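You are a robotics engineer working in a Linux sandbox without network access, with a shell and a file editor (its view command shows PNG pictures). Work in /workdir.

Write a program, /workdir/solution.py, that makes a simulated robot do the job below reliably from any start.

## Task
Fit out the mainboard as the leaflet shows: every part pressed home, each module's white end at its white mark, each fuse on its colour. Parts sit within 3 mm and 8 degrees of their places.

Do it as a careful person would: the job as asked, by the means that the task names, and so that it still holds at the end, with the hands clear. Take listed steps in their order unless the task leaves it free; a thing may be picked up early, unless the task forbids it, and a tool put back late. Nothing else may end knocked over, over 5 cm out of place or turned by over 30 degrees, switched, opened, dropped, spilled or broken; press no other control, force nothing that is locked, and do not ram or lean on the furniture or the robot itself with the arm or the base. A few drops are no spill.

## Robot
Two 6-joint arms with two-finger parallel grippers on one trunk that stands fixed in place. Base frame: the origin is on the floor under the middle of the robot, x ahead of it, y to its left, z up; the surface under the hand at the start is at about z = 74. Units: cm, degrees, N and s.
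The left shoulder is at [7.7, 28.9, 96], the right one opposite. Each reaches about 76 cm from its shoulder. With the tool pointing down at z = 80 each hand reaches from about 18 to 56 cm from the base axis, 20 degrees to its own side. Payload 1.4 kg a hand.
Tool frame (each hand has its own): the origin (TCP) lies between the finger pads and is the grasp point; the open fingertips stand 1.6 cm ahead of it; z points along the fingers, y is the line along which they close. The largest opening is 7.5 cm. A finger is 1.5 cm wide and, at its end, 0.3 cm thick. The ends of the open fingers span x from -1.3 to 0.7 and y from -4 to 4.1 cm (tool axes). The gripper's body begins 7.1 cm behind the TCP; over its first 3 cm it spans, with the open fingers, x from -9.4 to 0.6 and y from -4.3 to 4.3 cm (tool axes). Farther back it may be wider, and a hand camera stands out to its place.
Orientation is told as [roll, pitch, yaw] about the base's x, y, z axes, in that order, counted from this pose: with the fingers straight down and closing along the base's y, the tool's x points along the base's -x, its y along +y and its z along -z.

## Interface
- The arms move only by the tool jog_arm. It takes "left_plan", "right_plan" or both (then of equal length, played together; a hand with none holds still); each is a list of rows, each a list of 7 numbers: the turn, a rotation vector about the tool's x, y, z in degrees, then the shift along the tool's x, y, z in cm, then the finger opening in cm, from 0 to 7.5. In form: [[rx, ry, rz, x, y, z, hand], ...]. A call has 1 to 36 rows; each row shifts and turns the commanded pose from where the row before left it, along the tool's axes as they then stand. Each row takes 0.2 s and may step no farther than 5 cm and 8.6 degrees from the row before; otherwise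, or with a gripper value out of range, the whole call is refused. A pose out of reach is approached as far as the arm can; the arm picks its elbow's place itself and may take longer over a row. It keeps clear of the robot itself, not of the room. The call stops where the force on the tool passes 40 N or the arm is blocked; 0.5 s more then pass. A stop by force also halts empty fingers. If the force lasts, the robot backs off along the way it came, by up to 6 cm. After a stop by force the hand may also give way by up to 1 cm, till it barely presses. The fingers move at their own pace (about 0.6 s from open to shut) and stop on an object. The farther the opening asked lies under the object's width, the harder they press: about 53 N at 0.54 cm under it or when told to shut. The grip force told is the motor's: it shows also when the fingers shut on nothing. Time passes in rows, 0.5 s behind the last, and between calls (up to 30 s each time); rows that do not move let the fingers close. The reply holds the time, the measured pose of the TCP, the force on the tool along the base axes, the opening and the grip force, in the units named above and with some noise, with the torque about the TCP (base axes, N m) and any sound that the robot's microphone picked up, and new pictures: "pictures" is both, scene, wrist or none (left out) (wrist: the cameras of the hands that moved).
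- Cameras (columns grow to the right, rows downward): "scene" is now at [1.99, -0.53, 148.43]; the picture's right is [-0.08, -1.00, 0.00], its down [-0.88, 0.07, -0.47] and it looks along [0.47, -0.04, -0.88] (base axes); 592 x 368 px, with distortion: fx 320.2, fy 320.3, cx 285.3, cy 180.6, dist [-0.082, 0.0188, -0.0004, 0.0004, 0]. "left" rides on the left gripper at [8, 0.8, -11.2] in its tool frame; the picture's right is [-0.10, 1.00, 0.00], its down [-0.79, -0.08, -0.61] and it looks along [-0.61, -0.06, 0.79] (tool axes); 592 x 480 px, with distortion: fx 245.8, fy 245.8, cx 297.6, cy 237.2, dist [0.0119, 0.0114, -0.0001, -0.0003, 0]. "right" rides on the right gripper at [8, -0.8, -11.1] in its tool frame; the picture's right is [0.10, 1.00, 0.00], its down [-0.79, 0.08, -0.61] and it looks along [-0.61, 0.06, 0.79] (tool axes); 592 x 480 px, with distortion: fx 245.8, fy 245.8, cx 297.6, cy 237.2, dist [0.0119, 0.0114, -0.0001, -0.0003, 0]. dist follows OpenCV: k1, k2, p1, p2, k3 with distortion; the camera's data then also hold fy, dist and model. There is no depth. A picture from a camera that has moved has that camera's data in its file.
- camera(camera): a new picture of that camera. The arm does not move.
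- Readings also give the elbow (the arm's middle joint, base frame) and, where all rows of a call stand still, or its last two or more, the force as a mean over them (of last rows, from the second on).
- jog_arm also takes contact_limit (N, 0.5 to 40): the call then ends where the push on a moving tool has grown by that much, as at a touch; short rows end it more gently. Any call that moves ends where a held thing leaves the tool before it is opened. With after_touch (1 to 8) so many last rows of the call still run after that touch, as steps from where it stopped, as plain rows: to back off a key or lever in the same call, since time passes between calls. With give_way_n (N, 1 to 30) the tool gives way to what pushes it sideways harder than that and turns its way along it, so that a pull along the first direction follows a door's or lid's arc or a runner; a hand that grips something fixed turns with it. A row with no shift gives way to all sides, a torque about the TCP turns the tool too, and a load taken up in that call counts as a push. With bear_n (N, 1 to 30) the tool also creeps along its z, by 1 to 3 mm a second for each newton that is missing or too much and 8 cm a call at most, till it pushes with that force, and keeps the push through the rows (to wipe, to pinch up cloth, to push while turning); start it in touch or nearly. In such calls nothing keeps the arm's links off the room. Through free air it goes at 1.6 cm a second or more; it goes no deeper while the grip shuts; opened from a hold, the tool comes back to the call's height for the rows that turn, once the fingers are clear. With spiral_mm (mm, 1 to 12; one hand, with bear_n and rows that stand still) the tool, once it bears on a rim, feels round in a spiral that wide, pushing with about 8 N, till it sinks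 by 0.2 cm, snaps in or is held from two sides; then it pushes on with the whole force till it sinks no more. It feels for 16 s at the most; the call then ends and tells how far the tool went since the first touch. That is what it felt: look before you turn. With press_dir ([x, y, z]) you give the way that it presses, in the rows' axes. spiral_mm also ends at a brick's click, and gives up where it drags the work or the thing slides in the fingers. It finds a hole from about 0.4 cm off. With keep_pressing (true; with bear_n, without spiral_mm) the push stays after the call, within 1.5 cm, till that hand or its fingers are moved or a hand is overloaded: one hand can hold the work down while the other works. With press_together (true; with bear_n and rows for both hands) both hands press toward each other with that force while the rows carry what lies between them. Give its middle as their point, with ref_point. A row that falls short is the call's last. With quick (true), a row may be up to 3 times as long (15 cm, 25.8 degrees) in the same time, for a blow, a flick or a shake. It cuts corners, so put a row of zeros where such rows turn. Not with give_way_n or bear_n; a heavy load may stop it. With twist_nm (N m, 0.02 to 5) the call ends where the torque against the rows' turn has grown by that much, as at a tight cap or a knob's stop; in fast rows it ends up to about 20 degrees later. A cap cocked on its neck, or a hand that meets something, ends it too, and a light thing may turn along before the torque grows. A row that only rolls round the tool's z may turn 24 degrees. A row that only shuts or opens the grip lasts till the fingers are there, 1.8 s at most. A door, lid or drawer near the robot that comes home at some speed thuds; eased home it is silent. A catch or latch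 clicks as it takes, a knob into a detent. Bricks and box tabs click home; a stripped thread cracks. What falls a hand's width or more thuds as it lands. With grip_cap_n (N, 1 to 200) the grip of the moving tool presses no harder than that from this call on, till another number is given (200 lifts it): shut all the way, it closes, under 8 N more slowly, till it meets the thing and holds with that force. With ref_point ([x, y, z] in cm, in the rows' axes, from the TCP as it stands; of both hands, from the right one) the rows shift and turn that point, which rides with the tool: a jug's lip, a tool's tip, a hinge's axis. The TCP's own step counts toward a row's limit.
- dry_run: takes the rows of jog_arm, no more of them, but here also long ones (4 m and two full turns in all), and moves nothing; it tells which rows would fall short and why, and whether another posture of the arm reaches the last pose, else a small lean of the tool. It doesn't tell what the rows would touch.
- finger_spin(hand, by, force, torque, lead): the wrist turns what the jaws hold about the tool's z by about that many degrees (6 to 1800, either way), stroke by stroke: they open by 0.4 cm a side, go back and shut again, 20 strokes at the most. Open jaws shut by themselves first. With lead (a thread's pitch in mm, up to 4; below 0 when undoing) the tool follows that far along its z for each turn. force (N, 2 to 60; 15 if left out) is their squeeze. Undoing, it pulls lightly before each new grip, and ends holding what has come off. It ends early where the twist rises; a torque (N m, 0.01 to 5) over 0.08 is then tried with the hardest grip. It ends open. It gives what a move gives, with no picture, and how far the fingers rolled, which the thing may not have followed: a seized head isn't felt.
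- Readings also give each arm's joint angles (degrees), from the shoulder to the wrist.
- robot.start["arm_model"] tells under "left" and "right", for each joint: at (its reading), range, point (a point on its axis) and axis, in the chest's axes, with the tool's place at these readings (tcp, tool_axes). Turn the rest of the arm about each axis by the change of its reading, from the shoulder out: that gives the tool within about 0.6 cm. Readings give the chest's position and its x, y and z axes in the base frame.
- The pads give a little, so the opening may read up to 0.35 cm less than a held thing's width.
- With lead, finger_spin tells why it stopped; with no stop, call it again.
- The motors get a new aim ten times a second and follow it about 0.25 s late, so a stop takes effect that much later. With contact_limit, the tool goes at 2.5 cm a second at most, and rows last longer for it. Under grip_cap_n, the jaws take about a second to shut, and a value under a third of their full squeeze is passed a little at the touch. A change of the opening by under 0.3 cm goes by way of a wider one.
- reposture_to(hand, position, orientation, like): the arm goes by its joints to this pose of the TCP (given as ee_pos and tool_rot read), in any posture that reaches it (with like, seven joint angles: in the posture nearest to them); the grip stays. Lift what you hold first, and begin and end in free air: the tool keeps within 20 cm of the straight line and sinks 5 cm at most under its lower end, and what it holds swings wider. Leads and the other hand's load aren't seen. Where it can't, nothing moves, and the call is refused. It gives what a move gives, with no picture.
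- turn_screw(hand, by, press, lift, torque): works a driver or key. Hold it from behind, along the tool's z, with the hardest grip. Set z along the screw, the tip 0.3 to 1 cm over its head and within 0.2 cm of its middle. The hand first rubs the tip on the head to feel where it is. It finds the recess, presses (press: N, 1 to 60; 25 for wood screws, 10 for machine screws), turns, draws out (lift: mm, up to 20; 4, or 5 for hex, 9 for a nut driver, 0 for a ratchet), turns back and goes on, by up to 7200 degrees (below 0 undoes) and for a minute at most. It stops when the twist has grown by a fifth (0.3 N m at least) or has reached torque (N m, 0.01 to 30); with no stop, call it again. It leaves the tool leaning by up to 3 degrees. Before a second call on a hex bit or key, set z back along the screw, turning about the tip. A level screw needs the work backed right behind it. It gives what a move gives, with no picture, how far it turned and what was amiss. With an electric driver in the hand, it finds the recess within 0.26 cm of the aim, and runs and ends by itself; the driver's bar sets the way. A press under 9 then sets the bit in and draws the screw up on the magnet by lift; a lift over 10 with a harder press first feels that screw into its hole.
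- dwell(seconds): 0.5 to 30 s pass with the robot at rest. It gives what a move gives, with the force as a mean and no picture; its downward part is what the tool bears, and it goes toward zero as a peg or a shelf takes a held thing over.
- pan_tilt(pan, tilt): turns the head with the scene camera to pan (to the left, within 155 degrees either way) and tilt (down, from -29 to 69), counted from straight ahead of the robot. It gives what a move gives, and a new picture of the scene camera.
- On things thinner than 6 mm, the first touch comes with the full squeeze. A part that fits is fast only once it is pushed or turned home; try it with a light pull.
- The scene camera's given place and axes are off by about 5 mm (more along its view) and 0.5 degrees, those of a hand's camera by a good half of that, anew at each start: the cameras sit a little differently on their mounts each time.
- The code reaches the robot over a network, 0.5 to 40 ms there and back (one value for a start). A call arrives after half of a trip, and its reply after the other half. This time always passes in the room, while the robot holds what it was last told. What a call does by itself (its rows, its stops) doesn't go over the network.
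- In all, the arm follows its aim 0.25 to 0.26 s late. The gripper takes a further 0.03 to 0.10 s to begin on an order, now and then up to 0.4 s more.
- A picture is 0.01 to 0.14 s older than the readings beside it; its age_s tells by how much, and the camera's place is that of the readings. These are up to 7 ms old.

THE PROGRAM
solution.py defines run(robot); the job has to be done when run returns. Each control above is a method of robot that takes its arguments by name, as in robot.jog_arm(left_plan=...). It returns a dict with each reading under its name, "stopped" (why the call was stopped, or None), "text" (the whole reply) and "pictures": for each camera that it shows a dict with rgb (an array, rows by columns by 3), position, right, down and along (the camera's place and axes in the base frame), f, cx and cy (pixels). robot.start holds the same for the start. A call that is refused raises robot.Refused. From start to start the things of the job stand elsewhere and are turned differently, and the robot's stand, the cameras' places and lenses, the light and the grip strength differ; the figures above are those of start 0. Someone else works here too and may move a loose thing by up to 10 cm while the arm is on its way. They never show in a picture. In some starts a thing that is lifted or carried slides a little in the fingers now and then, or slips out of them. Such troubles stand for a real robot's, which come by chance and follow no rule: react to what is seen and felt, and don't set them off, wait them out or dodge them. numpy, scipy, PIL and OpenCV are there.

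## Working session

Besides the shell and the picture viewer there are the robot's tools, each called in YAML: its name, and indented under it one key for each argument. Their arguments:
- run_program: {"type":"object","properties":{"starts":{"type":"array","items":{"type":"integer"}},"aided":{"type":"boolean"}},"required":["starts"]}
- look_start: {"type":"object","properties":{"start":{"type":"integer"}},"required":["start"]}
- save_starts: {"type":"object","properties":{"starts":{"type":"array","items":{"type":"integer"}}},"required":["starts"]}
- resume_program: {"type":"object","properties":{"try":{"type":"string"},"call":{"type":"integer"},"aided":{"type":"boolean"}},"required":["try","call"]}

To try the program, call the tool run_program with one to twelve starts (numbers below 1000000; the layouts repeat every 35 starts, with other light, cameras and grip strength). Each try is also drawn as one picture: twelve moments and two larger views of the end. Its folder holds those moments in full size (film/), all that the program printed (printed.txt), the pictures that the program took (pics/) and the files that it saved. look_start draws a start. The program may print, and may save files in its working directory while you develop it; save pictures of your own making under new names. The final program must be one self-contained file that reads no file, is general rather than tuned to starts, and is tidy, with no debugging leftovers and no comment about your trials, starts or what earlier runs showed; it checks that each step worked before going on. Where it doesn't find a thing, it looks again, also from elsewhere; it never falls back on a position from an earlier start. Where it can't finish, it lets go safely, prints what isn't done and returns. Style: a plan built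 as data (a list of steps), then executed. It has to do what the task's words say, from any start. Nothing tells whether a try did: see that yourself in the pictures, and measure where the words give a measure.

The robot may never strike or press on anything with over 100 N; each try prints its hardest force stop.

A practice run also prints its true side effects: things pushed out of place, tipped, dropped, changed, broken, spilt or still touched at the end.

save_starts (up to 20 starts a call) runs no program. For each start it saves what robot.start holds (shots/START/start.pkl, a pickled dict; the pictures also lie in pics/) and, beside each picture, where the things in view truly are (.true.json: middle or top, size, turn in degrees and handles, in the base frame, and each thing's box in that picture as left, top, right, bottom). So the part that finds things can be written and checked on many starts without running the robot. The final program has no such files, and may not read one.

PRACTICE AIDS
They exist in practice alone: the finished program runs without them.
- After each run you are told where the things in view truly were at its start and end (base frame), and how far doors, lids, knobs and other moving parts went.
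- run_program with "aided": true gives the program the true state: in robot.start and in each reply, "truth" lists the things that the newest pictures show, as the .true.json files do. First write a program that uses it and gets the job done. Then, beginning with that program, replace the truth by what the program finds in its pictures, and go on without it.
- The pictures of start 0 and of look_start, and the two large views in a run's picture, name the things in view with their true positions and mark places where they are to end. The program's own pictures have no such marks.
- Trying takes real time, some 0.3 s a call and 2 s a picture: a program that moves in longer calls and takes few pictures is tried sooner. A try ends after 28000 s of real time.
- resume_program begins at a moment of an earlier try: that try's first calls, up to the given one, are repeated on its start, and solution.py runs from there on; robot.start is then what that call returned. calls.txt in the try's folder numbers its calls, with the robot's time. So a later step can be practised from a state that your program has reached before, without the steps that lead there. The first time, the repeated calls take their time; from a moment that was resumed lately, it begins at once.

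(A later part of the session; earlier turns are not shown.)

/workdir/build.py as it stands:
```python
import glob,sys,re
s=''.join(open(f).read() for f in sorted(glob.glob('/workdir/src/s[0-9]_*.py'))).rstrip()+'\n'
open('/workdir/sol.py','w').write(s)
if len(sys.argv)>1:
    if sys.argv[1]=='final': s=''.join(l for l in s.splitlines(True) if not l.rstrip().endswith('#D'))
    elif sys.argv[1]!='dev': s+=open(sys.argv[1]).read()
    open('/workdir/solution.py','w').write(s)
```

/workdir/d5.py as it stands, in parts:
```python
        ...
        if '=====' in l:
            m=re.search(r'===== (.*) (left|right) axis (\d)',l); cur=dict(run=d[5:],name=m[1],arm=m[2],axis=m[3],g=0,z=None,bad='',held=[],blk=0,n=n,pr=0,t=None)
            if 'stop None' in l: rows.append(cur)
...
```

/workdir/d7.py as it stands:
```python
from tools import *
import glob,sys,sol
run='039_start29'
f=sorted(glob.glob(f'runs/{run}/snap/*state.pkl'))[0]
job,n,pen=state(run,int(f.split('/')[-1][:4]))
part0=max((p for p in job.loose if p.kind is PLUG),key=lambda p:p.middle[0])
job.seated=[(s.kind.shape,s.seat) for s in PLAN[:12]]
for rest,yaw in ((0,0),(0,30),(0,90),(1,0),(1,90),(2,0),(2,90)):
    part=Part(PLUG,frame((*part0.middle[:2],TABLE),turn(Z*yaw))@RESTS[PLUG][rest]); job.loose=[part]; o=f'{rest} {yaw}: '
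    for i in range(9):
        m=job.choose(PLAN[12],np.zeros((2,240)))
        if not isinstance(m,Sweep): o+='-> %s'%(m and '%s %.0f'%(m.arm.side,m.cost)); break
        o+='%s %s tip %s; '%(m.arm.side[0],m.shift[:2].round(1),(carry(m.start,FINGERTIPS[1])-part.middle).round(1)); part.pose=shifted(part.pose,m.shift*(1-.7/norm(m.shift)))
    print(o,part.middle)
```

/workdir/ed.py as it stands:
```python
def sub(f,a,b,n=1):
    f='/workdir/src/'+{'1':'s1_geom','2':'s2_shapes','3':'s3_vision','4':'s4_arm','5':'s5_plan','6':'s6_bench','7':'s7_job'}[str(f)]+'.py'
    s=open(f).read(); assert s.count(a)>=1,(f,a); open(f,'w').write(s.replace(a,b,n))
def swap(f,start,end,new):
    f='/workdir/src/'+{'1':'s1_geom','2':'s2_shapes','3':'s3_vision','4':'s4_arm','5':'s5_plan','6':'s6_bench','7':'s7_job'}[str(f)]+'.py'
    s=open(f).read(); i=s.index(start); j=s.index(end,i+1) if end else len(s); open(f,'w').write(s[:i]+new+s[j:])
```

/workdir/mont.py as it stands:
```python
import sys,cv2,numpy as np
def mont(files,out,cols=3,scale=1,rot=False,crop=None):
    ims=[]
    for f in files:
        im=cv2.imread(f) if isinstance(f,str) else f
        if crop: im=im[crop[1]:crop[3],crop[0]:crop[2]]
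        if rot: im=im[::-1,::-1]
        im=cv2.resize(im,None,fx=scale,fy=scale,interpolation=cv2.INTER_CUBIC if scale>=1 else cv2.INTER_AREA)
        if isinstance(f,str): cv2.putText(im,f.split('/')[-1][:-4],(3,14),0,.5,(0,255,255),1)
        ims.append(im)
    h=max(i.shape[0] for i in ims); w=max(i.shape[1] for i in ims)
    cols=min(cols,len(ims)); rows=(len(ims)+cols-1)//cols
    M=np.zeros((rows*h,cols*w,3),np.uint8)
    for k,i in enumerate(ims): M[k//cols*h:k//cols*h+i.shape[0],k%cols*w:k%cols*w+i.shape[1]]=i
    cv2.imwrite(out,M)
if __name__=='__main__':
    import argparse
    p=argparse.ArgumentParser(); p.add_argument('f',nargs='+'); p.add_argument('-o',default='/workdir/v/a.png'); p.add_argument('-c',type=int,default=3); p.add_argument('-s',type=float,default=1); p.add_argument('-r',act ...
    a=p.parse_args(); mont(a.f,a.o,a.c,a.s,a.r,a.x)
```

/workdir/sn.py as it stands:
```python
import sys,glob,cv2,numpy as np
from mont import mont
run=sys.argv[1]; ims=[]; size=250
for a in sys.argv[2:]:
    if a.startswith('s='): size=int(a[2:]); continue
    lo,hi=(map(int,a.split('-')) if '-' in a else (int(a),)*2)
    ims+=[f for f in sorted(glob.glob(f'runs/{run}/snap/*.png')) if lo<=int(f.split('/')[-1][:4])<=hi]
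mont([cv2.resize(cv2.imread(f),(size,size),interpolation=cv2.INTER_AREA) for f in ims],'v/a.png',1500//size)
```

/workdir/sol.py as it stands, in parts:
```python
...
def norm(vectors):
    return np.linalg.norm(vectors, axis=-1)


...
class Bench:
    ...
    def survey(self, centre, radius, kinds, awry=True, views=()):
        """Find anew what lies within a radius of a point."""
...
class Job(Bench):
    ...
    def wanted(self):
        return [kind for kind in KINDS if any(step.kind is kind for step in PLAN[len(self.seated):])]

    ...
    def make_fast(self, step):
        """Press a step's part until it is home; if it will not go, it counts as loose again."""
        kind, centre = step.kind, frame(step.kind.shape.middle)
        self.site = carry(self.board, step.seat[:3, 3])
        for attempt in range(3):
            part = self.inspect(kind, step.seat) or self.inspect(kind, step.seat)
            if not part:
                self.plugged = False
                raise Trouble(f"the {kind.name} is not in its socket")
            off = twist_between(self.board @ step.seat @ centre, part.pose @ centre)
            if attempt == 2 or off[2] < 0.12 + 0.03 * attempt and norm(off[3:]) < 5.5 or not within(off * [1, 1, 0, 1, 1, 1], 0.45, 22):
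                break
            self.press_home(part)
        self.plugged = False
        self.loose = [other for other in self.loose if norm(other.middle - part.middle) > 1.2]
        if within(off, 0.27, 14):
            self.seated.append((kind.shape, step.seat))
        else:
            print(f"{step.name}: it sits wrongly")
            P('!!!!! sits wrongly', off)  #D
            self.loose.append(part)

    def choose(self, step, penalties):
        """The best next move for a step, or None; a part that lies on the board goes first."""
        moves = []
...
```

```bash
cd /workdir; grep -v -E "seed|  board|left |right " runs/045_start174/out.txt | cut -c1-230 | tail -90; grep "=====" runs/045_start174/out.txt | cut -c1-220; python3 sn.py 045_start174 60-130 s=250
```

```text
[4] overview 0.78 908 [43.03  0.95 72.98] [ 0.02  0.25 -0.01]
[4] calibration views 556
[18] calibration views 470
[33] calibrated [44.01  0.78 73.64] [0.   0.   0.13] [ 0.3   0.5  -0.18 -2.07  2.58 -1.45  0.54] [-0.03  0.24  0.26 -3.42 -0.63 -1.76  0.59]
[33] scan 8 cover [0.8  0.96 1.   1.  ]
[50] racks [0.82 0.67 0.96 0.83 0.94 0.23 0.9  0.08 0.03 0.94 0.21 0.19 0.13 0.12 0.47 0.89] [[29.9, -1.0], [29.8, -1.1], [29.7, -1.3]]
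[55] seated? blue fuse [0.29 0.34 0.7 ] [ 0.44 -1.53 -0.96 16.98 -3.55  1.09] [0.98 0.89] ('blue fuse', [39.2, -7.3, 76.0], 90.0, 54)
[55] !!!!! sits wrongly [ 0.44 -1.53 -0.96 16.98 -3.55  1.09]
[57] hover 0.42 0.42 [-0.23 -0.03  0.1  -0.02 -0.16  4.42] [(0.51, [180.0, -6.0, 0.0]), (0.45, [5.0, 122.0, 127.0]), (0.43, [87.0, -1.0, -1.0])]
[57] !!!!! blue fuse the blue fuse is no longer where it was
[60] seated? blue fuse [0.25 0.34 0.5 ] [ 0.19 -1.7  -0.82  2.27 -0.76  0.09] [1.   0.88] ('blue fuse', [39.2, -7.3, 76.0], 90.0, 54)
[60] !!!!! sits wrongly [ 0.19 -1.7  -0.82  2.27 -0.76  0.09]
[62] hover 0.44 0.44 [ 0.02  0.19  0.23 -0.01 -0.19 -4.33] [(0.46, [4.0, -123.0, -128.0]), (0.37, [30.0, 106.0, 112.0])]
[62] !!!!! blue fuse the blue fuse is no longer where it was
[67] seated? blue fuse [0.31 0.31 0.59] [ 0.46 -1.65 -1.04  9.66 -3.3  -0.36] [0.97 0.88] ('blue fuse', [39.2, -7.3, 76.0], 90.0, 54)
[67] !!!!! sits wrongly [ 0.46 -1.65 -1.04  9.66 -3.3  -0.36]
[67] scan 3 cover [0.88 0.95 1.   1.  ]
[73] racks [] []
[75] hover 0.77 0.77 [-0.2  -0.16  0.14  0.03 -0.17  0.99] [(0.61, [87.0, -1.0, -1.0])]
[77] look [0.67 0.68] [-0.04  0.21  0.22 -0.35 -0.48 -0.1 ] tips over foot 1.91 F 0.50 off [ 0.06 -0.14  1.02 -0.36  0.1  -0.29]
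[77]   landing [0.38 0.38] 0.22 [ 0.  0. -0.]
[79] look [0.6  0.61] [ 0.01  0.3   0.34 -0.17 -0.19 -0.32] tips over foot -0.30 F 3.10 off [-0.21 -0.41 -1.2   0.11  0.12  0.48]
[79]   landing [0.45 0.45] 0.57 [ 0.  0. -0.]
[79]   landing [0.45 0.45] 0.57 [ 0.  0. -0.]
[80]   landing [0.45 0.45] 0.57 [ 0.  0. -0.]
[82] look [0.64 0.63] [ 0.12  0.1  -0.06 -0.36  0.35  0.18] tips over foot -0.25 F 1.00 off [-0.56  0.47 -1.15  0.93  0.45 -0.2 ]
[82]   landing [0.7 0.9] 0.51 [ 0.01  4.28 -0.  ]
[82]   landing [0.7 0.9] 0.51 [ 0.01  4.28 -0.  ]
[83]   landing [0.7 0.9] 0.51 [ 0.01  4.28 -0.  ]
[85] look [0.69 0.69] [ 0.05 -0.06 -0.09 -0.44  0.06 -0.17] tips over foot -0.05 F 4.80 off [-0.12  0.23 -0.96  0.1   4.42  0.15]
[85]   landing [0.7 0.9] 0.43 [ 0.02  4.28 -0.  ]
[85]   landing [0.7 0.9] 0.43 [ 0.02  4.28 -0.  ]
[86]   landing [0.7 0.9] 0.43 [ 0.02  4.28 -0.  ]
[88] look [0.63 0.63] [-0.07 -0.07 -0.   -0.48  0.41 -0.08] tips over foot -0.04 F 3.30 off [ 0.22  0.14 -0.95 -0.06  4.24 -0.33]
[88]   landing [0.45 0.9 ] 0.44 [ 0.03  9.64 -0.  ]
[92]   held [0.53 0.87] 0.87 1 [-0.26  0.04  0.18 -0.16 -0.54  0.21] gap 1.83
[94]   held [0.86 0.81] 0.86 0 [ 0.    0.    0.   -0.   -0.    0.01] gap 1.83
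[95] set down 9.00 [ 0.03 -0.07 -0.26  0.09  0.02  0.03]
[101] hover 0.84 0.84 [-0.26 -0.37 -0.2   0.12 -0.29 -0.14] [(0.84, [87.0, -0.0, 0.0])]
[103] look [0.84 0.83] [ 0.24  0.31 -0.3  -2.29  0.21  0.09] tips over foot 1.59 F 1.00 off [-0.4  -0.12  1.57  0.03  0.15 -0.05]
[103]   landing [0.02 0.02] -0.26 [-0. -0.  0.]
[105] look [0.85 0.84] [ 0.04  0.1  -0.22 -0.65  0.04 -0.01] tips over foot 0.21 F 9.30 off [ 0.03 -0.35  0.18 -0.23 -0.27  0.21]
[105]   landing [0.02 0.02] -0.47 [-0. -0.  0.]
[105]   landing [0.02 0.02] -0.47 [-0. -0.  0.]
[106]   landing [0.02 0.02] -0.47 [-0. -0.  0.]
[108] look [0.85 0.87] [-0.08  0.09  0.08 -0.01  0.13 -0.07] tips over foot 0.20 F 4.70 off [ 0.18 -0.3   0.18 -0.23  0.15 -0.01]
[108]   landing [0.02 0.02] -0.40 [-0. -0.  0.]
[108]   landing [0.02 0.02] -0.40 [-0. -0.  0.]
[109]   landing [0.02 0.02] -0.40 [-0. -0.  0.]
[111] look [0.86 0.86] [-0.14  0.05 -0.05  0.07 -0.08 -0.05] tips over foot 0.20 F 7.70 off [ 0.05 -0.11  0.17 -0.08  0.18 -0.12]
[111]   landing [0.02 0.02] -0.45 [-0. -0.  0.]
[115]   held [0.26 0.8 ] 0.80 1 [-0.2  -0.   -0.09 -0.04  0.76  0.07] gap 1.80
[118]   still moving [ 0.03 -0.16 -0.05 -0.12 -0.   -0.06]
[119]   held [0.72 0.83] 0.83 1 [ 0.05 -0.    0.02 -0.07  0.25  0.11] gap 1.80
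[119] gauge off [ 0.36  0.47  3.54  0.07 -0.56  0.19] F 0.00 ('blue fuse', [39.3, -5.8, 80.1], -90.0, 4)
[121]   held [0.64 0.56] 0.64 0 [ 0.    0.    0.   -0.    0.01  0.  ] gap 1.80
[121] gauge off [-0.2  -0.69 -0.22 -0.94  0.68 -0.67] F -0.20 ('blue fuse', [38.8, -6.9, 76.4], -91.0, 5)
[121]   touch in 0.00 astray 0.98 error [-0.   -0.01  0.06]
[123]   still moving [ 0.03 -0.19 -0.04 -0.13  0.02 -0.05]
[124]   held [0.83 0.77] 0.83 0 [ 0.    0.    0.    0.   -0.01  0.  ] gap 1.80
[124] gauge off [-0.11 -0.63 -0.22 -0.99  0.59 -0.92] F 1.10 ('blue fuse', [38.9, -6.9, 76.3], -91.0, 5)
[124]   touch in 0.00 astray 0.98 error [-0.01 -0.01  0.09]
[126]   still moving [ 0.04 -0.14 -0.05 -0.07 -0.01 -0.06]
[127]   held [0.55 0.86] 0.86 1 [ 0.12 -0.    0.08  0.04  2.54 -0.1 ] gap 1.80
[127] gauge off [ 0.31  0.07  0.63  3.31 -0.12 -0.5 ] F 3.10 ('blue fuse', [39.3, -6.3, 77.2], -91.0, 3)
[127]   touch in 0.00 astray 0.00 error [-0.   -0.01  0.06]
[129]   still moving [ 0.01 -0.17 -0.06 -0.1  -0.   -0.12]
[130]   held [0.42 0.78] 0.78 1 [-0.05  0.01 -0.03  0.01  0.07  0.  ] gap 1.80
[130] gauge off [-0.28 -0.57 -0.24 -2.    0.77 -0.76] F 0.00 ('blue fuse', [38.7, -6.8, 76.3], -91.0, 8)
[130]   touch in 0.00 astray 0.98 error [-0.   -0.01  0.06]
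[132]   held [0.56 0.9 ] 0.90 1 [ 0.06  0.    0.03  0.   -0.   -0.  ] gap 1.80
[132] gauge off [ 0.21  0.08  0.61 -0.53 -0.08 -0.55] F 2.90 ('blue fuse', [39.2, -6.3, 77.2], -91.0, 7)
[132]   touch in 0.02 astray 0.01 error [-0.    0.05  0.06]
[134]   still moving [ 0.05 -0.16 -0.   -0.06 -0.03 -0.04]
[135]   held [0.7  0.89] 0.89 1 [-0.03 -0.   -0.02 -0.01  0.03  0.01] gap 1.80
[135] gauge off [ 0.03  0.21  0.52 -0.18 -0.06 -0.09] F 1.90 ('blue fuse', [39.0, -6.1, 77.1], -90.0, 5)
[135]   touch in 0.40 astray 0.02 error [-0.   -0.19  0.06]
[137]   still moving [ 0.04 -0.15 -0.02 -0.1  -0.01 -0.03]
[138]   held [0.55 0.43] 0.55 0 [ 0. -0.  0. -0. -0. -0.] gap 1.80
[138] gauge off [-0.04  0.18 -0.04 -0.68 -0.37 -0.11] F 21.20 ('blue fuse', [39.0, -6.1, 76.5], -90.0, 6)
[138]   touch in 0.89 astray 0.10 error [-0.   -0.19  0.06]
[138] PUSHED blue fuse try 5 sink 0.56 z -0.04
[143]   still moving [ 0.05 -0.15 -0.06 -0.08 -0.06 -0.13]
[146] seated? blue fuse [0.58 0.58] [-0.08  0.08  0.15 -3.2  -0.6  -0.15] [1.   0.99] ('blue fuse', [39.0, -6.2, 76.6], -90.0, 2)
[150] pressing [ 0.06 -0.1   0.02]
[155] seated? blue fuse [0.68 0.68] [-0.04  0.    0.04 -0.36  0.46 -0.32] [0.99 1.  ] ('blue fuse', [39.0, -6.2, 76.5], -90.0, 0)
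[55] ===== blue fuse left axis 0 tilt -37.04 [40.46 -7.46 75.13] 0.70 (0.8, 0, 0.2) cost 14.34 stop [25.75 22.21]
[60] ===== blue fuse left axis 0 tilt -45.74 [40.21 -7.63 75.28] 0.50 (0.8, 0, 0.2) cost 19.69 stop [38.87 22.98]
[73] ===== blue fuse left axis 0 tilt -15.21 [40.31 -7.   75.61] 0.77 (0.8, 0, 0.9) cost 14.67 stop [25.75 22.21]
[98] ===== blue fuse right axis 0 tilt -44.79 [25.78 20.83 74.24] 1.00 (0.8, 0, 0) cost 4.33 stop None
```

View /workdir/v/a.png

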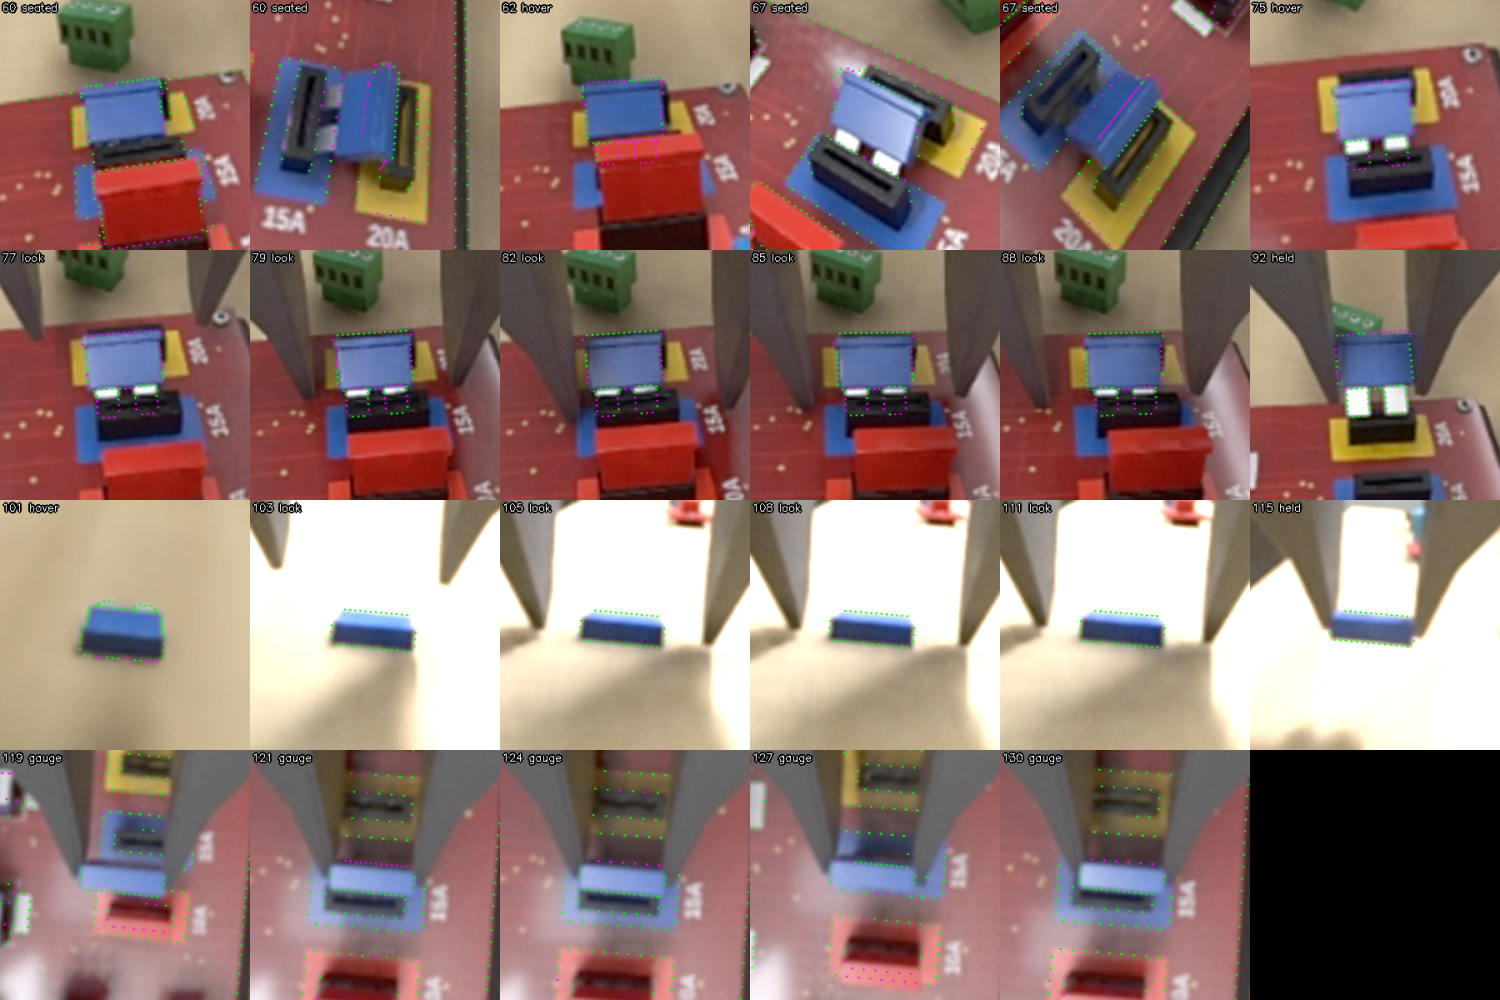

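```bash
cd /workdir; python3 - <<'E'
from ed import *
sub(7,'''            P('!!!!! sits wrongly', off)  #D
            self.loose.append(part)
''','''            P('!!!!! sits wrongly', off)  #D
            self.survey(self.site, 6, self.wanted())
            if not any(other.kind is kind and norm(other.middle - part.middle) < 2 for other in self.loose):
                self.loose.append(part)
''')
E
cat runs/*/printed.txt | sed -E 's/^[a-z0-9 ]+: //; s/(red|blue|yellow) fuse|driver module|screen module|processor module|terminal plug|relay/PART/g; s/[0-9.]+/N/g; s/left|right/SIDE/' | cut -c1-110 | sort | uniq -c | sort -rn | head -40; ls runs | wc -l; grep -l -i -E "slip|left the|leaves the" runs/*/log.txt runs/*/printed.txt | head
```

```text
     57 the SIDE hand fell short
     42 the PART does not enter its socket
     36 the PART is no longer where it was
     36 The mainboard is fitted outN
     26 the PART is not in its socket
     25 the PART sits too badly in the fingers
     20 the PART is not between the fingers
     17 the PART is not in the hand
     17 it sits wrongly
     13 the SIDE hand cannot reach that far
     12 N seated
      9 giving up on the PART N
      9 N
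      8 giving up on the PART
      5 something new lies in the way
      4 stopped in row N (SIDE hand): the arm was blocked (hand on something outside); the commanded pose is now the m
      3 the PART is not square in the fingers
      3 stopped in row N (SIDE hand): the force on the tool passed its limit at N N (the readings are from after the s
      3 [N N N] N [N, N, N] [-N, -N, -N] [N, N, N, N, N, N, -N] [N, -N, -N]
      3 Not done: PART, PART, PART N, PART N, PART N, PART N, PART N, PART N, PART N, PART, PART, PART, PART N, PART N
      3 Not done: PART N
      2 the fingers do not get down beside the PART
      2 stopped in row N (SIDE hand): the held thing left the tool; the commanded pose is now the measured one
      2 stopped in row N (SIDE hand): the arm was blocked; the commanded pose is now the measured one
      2 row N, N, N, N, N, N, N, N (row N: joint N at its end (N is at the shoulder); short by N cm and N degrees; no 
      2 [N N  N] N [N, N, N] [-N, -N, -N] [N, N, N, N, N, N, -N] [N, -N, -N]
      2 Traceback (most recent call last):
      2 SIDE_moment: [N, -N, -N]
      2 SIDE_finger_gap: N
      2 SIDE_finger_force: N
      2 SIDE [N -N N] [N, -N, N] -> [N, -N, N] [N, -N, -N] [N, N, N, N, N, N, N] [-N, -N, -N] None N
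      2 Not done: PART, PART, PART, PART N, PART N, PART N, PART N, PART N
      2 Not done: PART, PART N, PART N, PART N, PART N, PART N
      2 N [N, -N, N] [-N, -N, N] [N, N, -N] None []
      2   File "solutionNpy", line N, in run
      2   File "<frozen runpy>", line N, in _run_module_as_main
      2   File "<frozen runpy>", line N, in _run_code
      2     got = runpyNrun_path("solutionNpy")["run"](Robot())
      1 y every row is in reach
108
runs/033_start22/log.txt
runs/034_start58/log.txt
runs/033_start22/printed.txt
runs/034_start58/printed.txt
```

```bash
cd /workdir; for r in 033_start22 034_start58; do echo "== $r"; grep -v -E "seed|  board" runs/$r/out.txt | grep -B8 -A22 "held thing left" | cut -c1-210 | head -60; done; grep -c "not in the hand" runs/*/printed.txt | grep -v ":0"
```

```text
== 033_start22
[54] hover 0.86 0.86 [ 0.11 -0.07 -0.1  -0.04 -0.11  0.28] [(0.86, [51.0, -87.0, -111.0])]
[54] ===== red fuse right axis 0 tilt 27.29 [20.81 -6.81 74.38] 0.90 (0.8, 0, 1, 0.3) cost 23.87 stop [ 48.75 -26.79]
[56]   rack 1.00 146 [-0.06  0.06 -0.01  0.12  0.05  0.26] 0.98
[56] hover 0.86 0.86 [-0.04  0.05 -0.06  0.   -0.16 -0.63] [(0.86, [51.0, -87.0, -112.0])]
[58]   rack 1.00 137 [-0.07  0.1  -0.15  0.07 -0.06  0.08] 0.90
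[58] look [0.86 0.86] [-0.05  0.09 -0.24 -0.2  -0.24  0.06] tips over foot 2.09 F 0.20 off [ 0.26  0.04  1.7   0.68 -0.57  0.21]
[60]   rack 0.95 132 [-0.    0.02 -0.03  0.06 -0.01 -0.03] 0.92
[60] look [0.85 0.85] [ 0.01  0.02 -0.05 -0.09 -0.26 -0.21] tips over foot 0.60 F 4.40 off [ 0.01 -0.05  0.22  0.3   0.23  0.02]
[62]    call {} stopped in row 3 (right hand): the held thing left the tool; the commanded pose is now the measured one [] F [0.8, 0.3, 0.5]
[63] !!!!! red fuse stopped in row 3 (right hand): the held thing left the tool; the commanded pose is now the measured one
[64] scan 4 cover [0.64 0.93 1.   1.  ]
[72] racks [0.94 0.93 0.95 0.82] [[23.0, -1.1], [23.2, -1.1], [23.0, -1.0]]
[72] ===== red fuse right axis 0 tilt 30.97 [20.37 -6.2  74.41] 0.91 (0.5, 15, 0.5, 0.3) cost 29.63 stop [ 48.75 -26.79]
[74]   rack 0.99 144 [ 0.15 -0.2  -0.01  0.37 -0.13 -0.45] 0.98
[74] hover 0.87 0.87 [ 0.06  0.03 -0.07 -0.   -0.03 -0.26] [(0.87, [44.0, -90.0, -120.0])]
[74] ===== red fuse left axis 0 tilt 18.94 [20.44 -6.18 74.44] 0.91 (0.8, 45, 0, 0.3) cost 27.50 stop [35.25 24.79]
[77]   rack 1.00 138 [ 0.   -0.15  0.11 -0.2   0.05  0.25] 0.91
[77] hover 0.89 0.89 [ 0.04 -0.18  0.01 -0.1  -0.2   0.01] [(0.89, [44.0, -90.0, -120.0])]
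[79]   rack 0.99 110 [-0.16 -0.08 -0.03 -0.19  0.01 -0.21] 0.71
[79] look [0.75 0.76] [-0.17 -0.06 -0.01 -0.41  0.09 -0.58] tips over foot 1.71 F 0.60 off [0.25 0.19 1.18 0.94 0.49 0.91]
[84]   rack 0.94 103 [ 0.01 -0.02  0.01 -0.12  0.1  -0.01] 0.73
[84] look [0.69 0.69] [ 0.01 -0.01  0.   -0.36  0.06  0.1 ] tips over foot 0.74 F 3.40 off [ 0.   -0.08  0.22  0.14  0.31 -0.26]
[87]   left behind? 0.60 0.15
[87]   rack 0.99 135 [ 0.58 -0.13  0.03  0.1  -0.03 -0.92] 0.93
[90] set down 7.20 [ 0.04  0.09 -0.22  0.29  0.02 -0.04]
[93] ===== red fuse left axis 0 tilt -3.21 [34.79 25.97 74.24] 1.00 (0.8, 0, 0, 0) cost 11.55 stop [30.42 29.23]
[95] hover None 0.53 [ 1.06  0.07  0.6  36.65 83.77 36.28] [(0.53, [-70.0, -66.0, -74.0]), (0.51, [61.0, -71.0, 63.0])]
[95] !!!!! red fuse the red fuse is no longer where it was
[95] scan 5 cover [0.87 1.   1.   1.  ]
[105] racks [] []
[105] scan 3 cover [1. 1. 1. 1.]
[111] racks [] []
== 034_start58
[59] look [0.92 0.92] [-0.01 -0.02 -0.06  0.15 -0.08  0.35] tips over foot 1.34 F 0.80 off [ 0.09  0.13  1.73 -0.04  0.13  0.09]
[59]   landing [0.02 0.02] -0.07 [ 0.  0. -0.]
[61]   rack 0.99 142 [-0.1  -0.11 -0.19 -0.26  0.12  0.04] 0.97
[61] look [0.86 0.85] [-0.13 -0.14 -0.19 -0.47  0.27  0.25] tips over foot -0.06 F 6.00 off [ 0.01  0.12  0.33  0.58 -0.1  -0.42]
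[61]   landing [0.02 0.02] -0.25 [ 0.  0. -0.]
[65]   held [0.59 0.89] 0.89 1 [ 0.   -0.02  0.11  0.15  0.79 -0.22] gap 1.80
[65]   left behind? 0.89 0.68
[65]   rack 0.97 146 [ 0.2   0.33  0.22  0.2  -0.05 -0.12] 0.98
[66]    call {} stopped in row 11 (left hand): the held thing left the tool; the commanded pose is now the measured one [] F [-1.2, 1.4, 0.4]
[66] !!!!! blue fuse stopped in row 11 (left hand): the held thing left the tool; the commanded pose is now the measured one
[67] scan 5 cover [0.96 1.   1.   1.  ]
[77] racks [0.85 0.83 0.47 0.83 0.69] [[33.6, 9.2], [33.7, 9.1], [33.7, 9.3]]
[77] ===== blue fuse left axis 0 tilt -2.79 [33.77  7.12 74.62] 0.92 (0.8, 0, 0.55) cost 12.50 stop [33.37 34.02]
[79]   rack 0.99 157 [ 0.06 -0.11  0.01 -0.52  0.03 -0.28] 0.99
[79] hover 0.97 0.97 [-0.09 -0.03 -0.02  0.    0.02 -0.14] [(0.97, [16.0, 115.0, 122.0])]
[81]   rack 1.00 147 [ 0.05  0.04 -0.09 -0.05  0.05  0.19] 0.94
[81] look [0.97 0.82] [ 0.04 -0.01 -0.18 -0.01 -0.21  0.15] tips over foot 1.32 F 2.20 off [-0.06  0.16  0.76  0.04  0.47 -0.17]
[81]   landing [0.55 0.55] -0.09 [ 0.  0. -0.]
[83]   rack 0.96 128 [-0.13 -0.11 -0.04  0.02 -0.03 -0.16] 0.93
[83] look [0.85 0.93] [-0.14 -0.14 -0.1   0.06 -0.28 -0.05] tips over foot 0.14 F 7.10 off [ 0.18 -0.12 -0.41 -0.15 -0.19 -0.3 ]
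[83]   landing [0.55 0.55] -0.14 [ 0.  0. -0.]
[87]   held [0.43 0.73] 0.73 1 [-0.16  0.    0.09  0.1   1.36 -0.15] gap 1.79
[87]   left behind? 0.73 0.25
[87]   rack 0.92 119 [ 0.72 -0.07  0.11 -0.05 -0.01  0.2 ] 0.83
[89]   held [0.59 0.52] 0.59 0 [ 0.   -0.    0.    0.    0.   -0.01] gap 1.79
[90] set down 4.20 [-0.08  0.06 -0.46 -0.15 -0.24  0.28]
[93] ===== blue fuse left axis 0 tilt -44.79 [32.44 35.08 74.24] 1.00 (0.8, 0, 0) cost 4.24 stop None
[95] hover 0.97 0.97 [-0.02  0.26 -0.41  1.74  1.48  2.15] [(0.97, [37.0, -97.0, -107.0])]
[97] look [0.88 0.81] [ 0.17 -0.28 -0.39  0.85  0.63  0.13] tips over foot 1.68 F 0.90 off [-0.1   0.38  1.63 -0.32 -0.17 -0.6 ]
[97]   landing [0.02 0.02] -0.37 [-0.  0.  0.]
[99] look [0.83 0.83] [ 0.1  -0.22 -0.09 -0.38 -0.23  0.1 ] tips over foot 0.16 F 10.00 off [-0.06  0.37  0.12 -0.03 -0.28  0.41]
[99]   landing [0.02 0.02] -0.47 [-0.  0.  0.]
runs/026_start22/printed.txt:1
runs/031_start11/printed.txt:2
runs/031_start22/printed.txt:1
runs/033_start1/printed.txt:2
runs/033_start2/printed.txt:2
runs/033_start22/printed.txt:1
runs/034_start36/printed.txt:3
runs/034_start62/printed.txt:1
runs/036_start87/printed.txt:1
runs/036_start92/printed.txt:3
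```

```bash
cd /workdir; python3 build.py final; python3 lint.py; cp solution.py old/final_v2.py; cp -r src old/src_ctx12b; wc -l solution.py; grep -n -E "dbg|#D|open\(|LAST|snap\(" solution.py; python3 d7.py | cut -c1-220
```

```text
unused def run
undefined set()
2093 lines; >150: []
2093 solution.py
0 0: l [-1.7 -5.2] tip [0.9 1.5 0.4]; r [  0.2 -10. ] tip [ 0.7  2.  -0.4]; -> right 13 [ 72.3  -12.81  75.  ]
0 30: l [-1.7 -5.2] tip [0.9 1.5 0.4]; r [  0.2 -10. ] tip [ 0.3  1.9 -0.4]; -> right 13 [ 72.3  -12.81  75.  ]
0 90: l [-1.2 -3.8] tip [0.8 1.2 0.4]; r [  0.8 -13. ] tip [0.6 1.6 0.4]; -> right 22 [ 73.27 -14.36  75.  ]
1 0: -> None [73.56  1.05 74.62]
1 90: -> None [73.56  1.05 74.62]
2 0: -> None [73.56  1.05 75.04]
2 90: l [-1.2 -3.8] tip [0.8 1.2 0.4]; r [  0.8 -13. ] tip [0.6 1.5 0.4]; r [ -0.3 -10. ] tip [0.8 1.4 0. ]; -> right 13 [ 72.95 -23.66  75.04]
```

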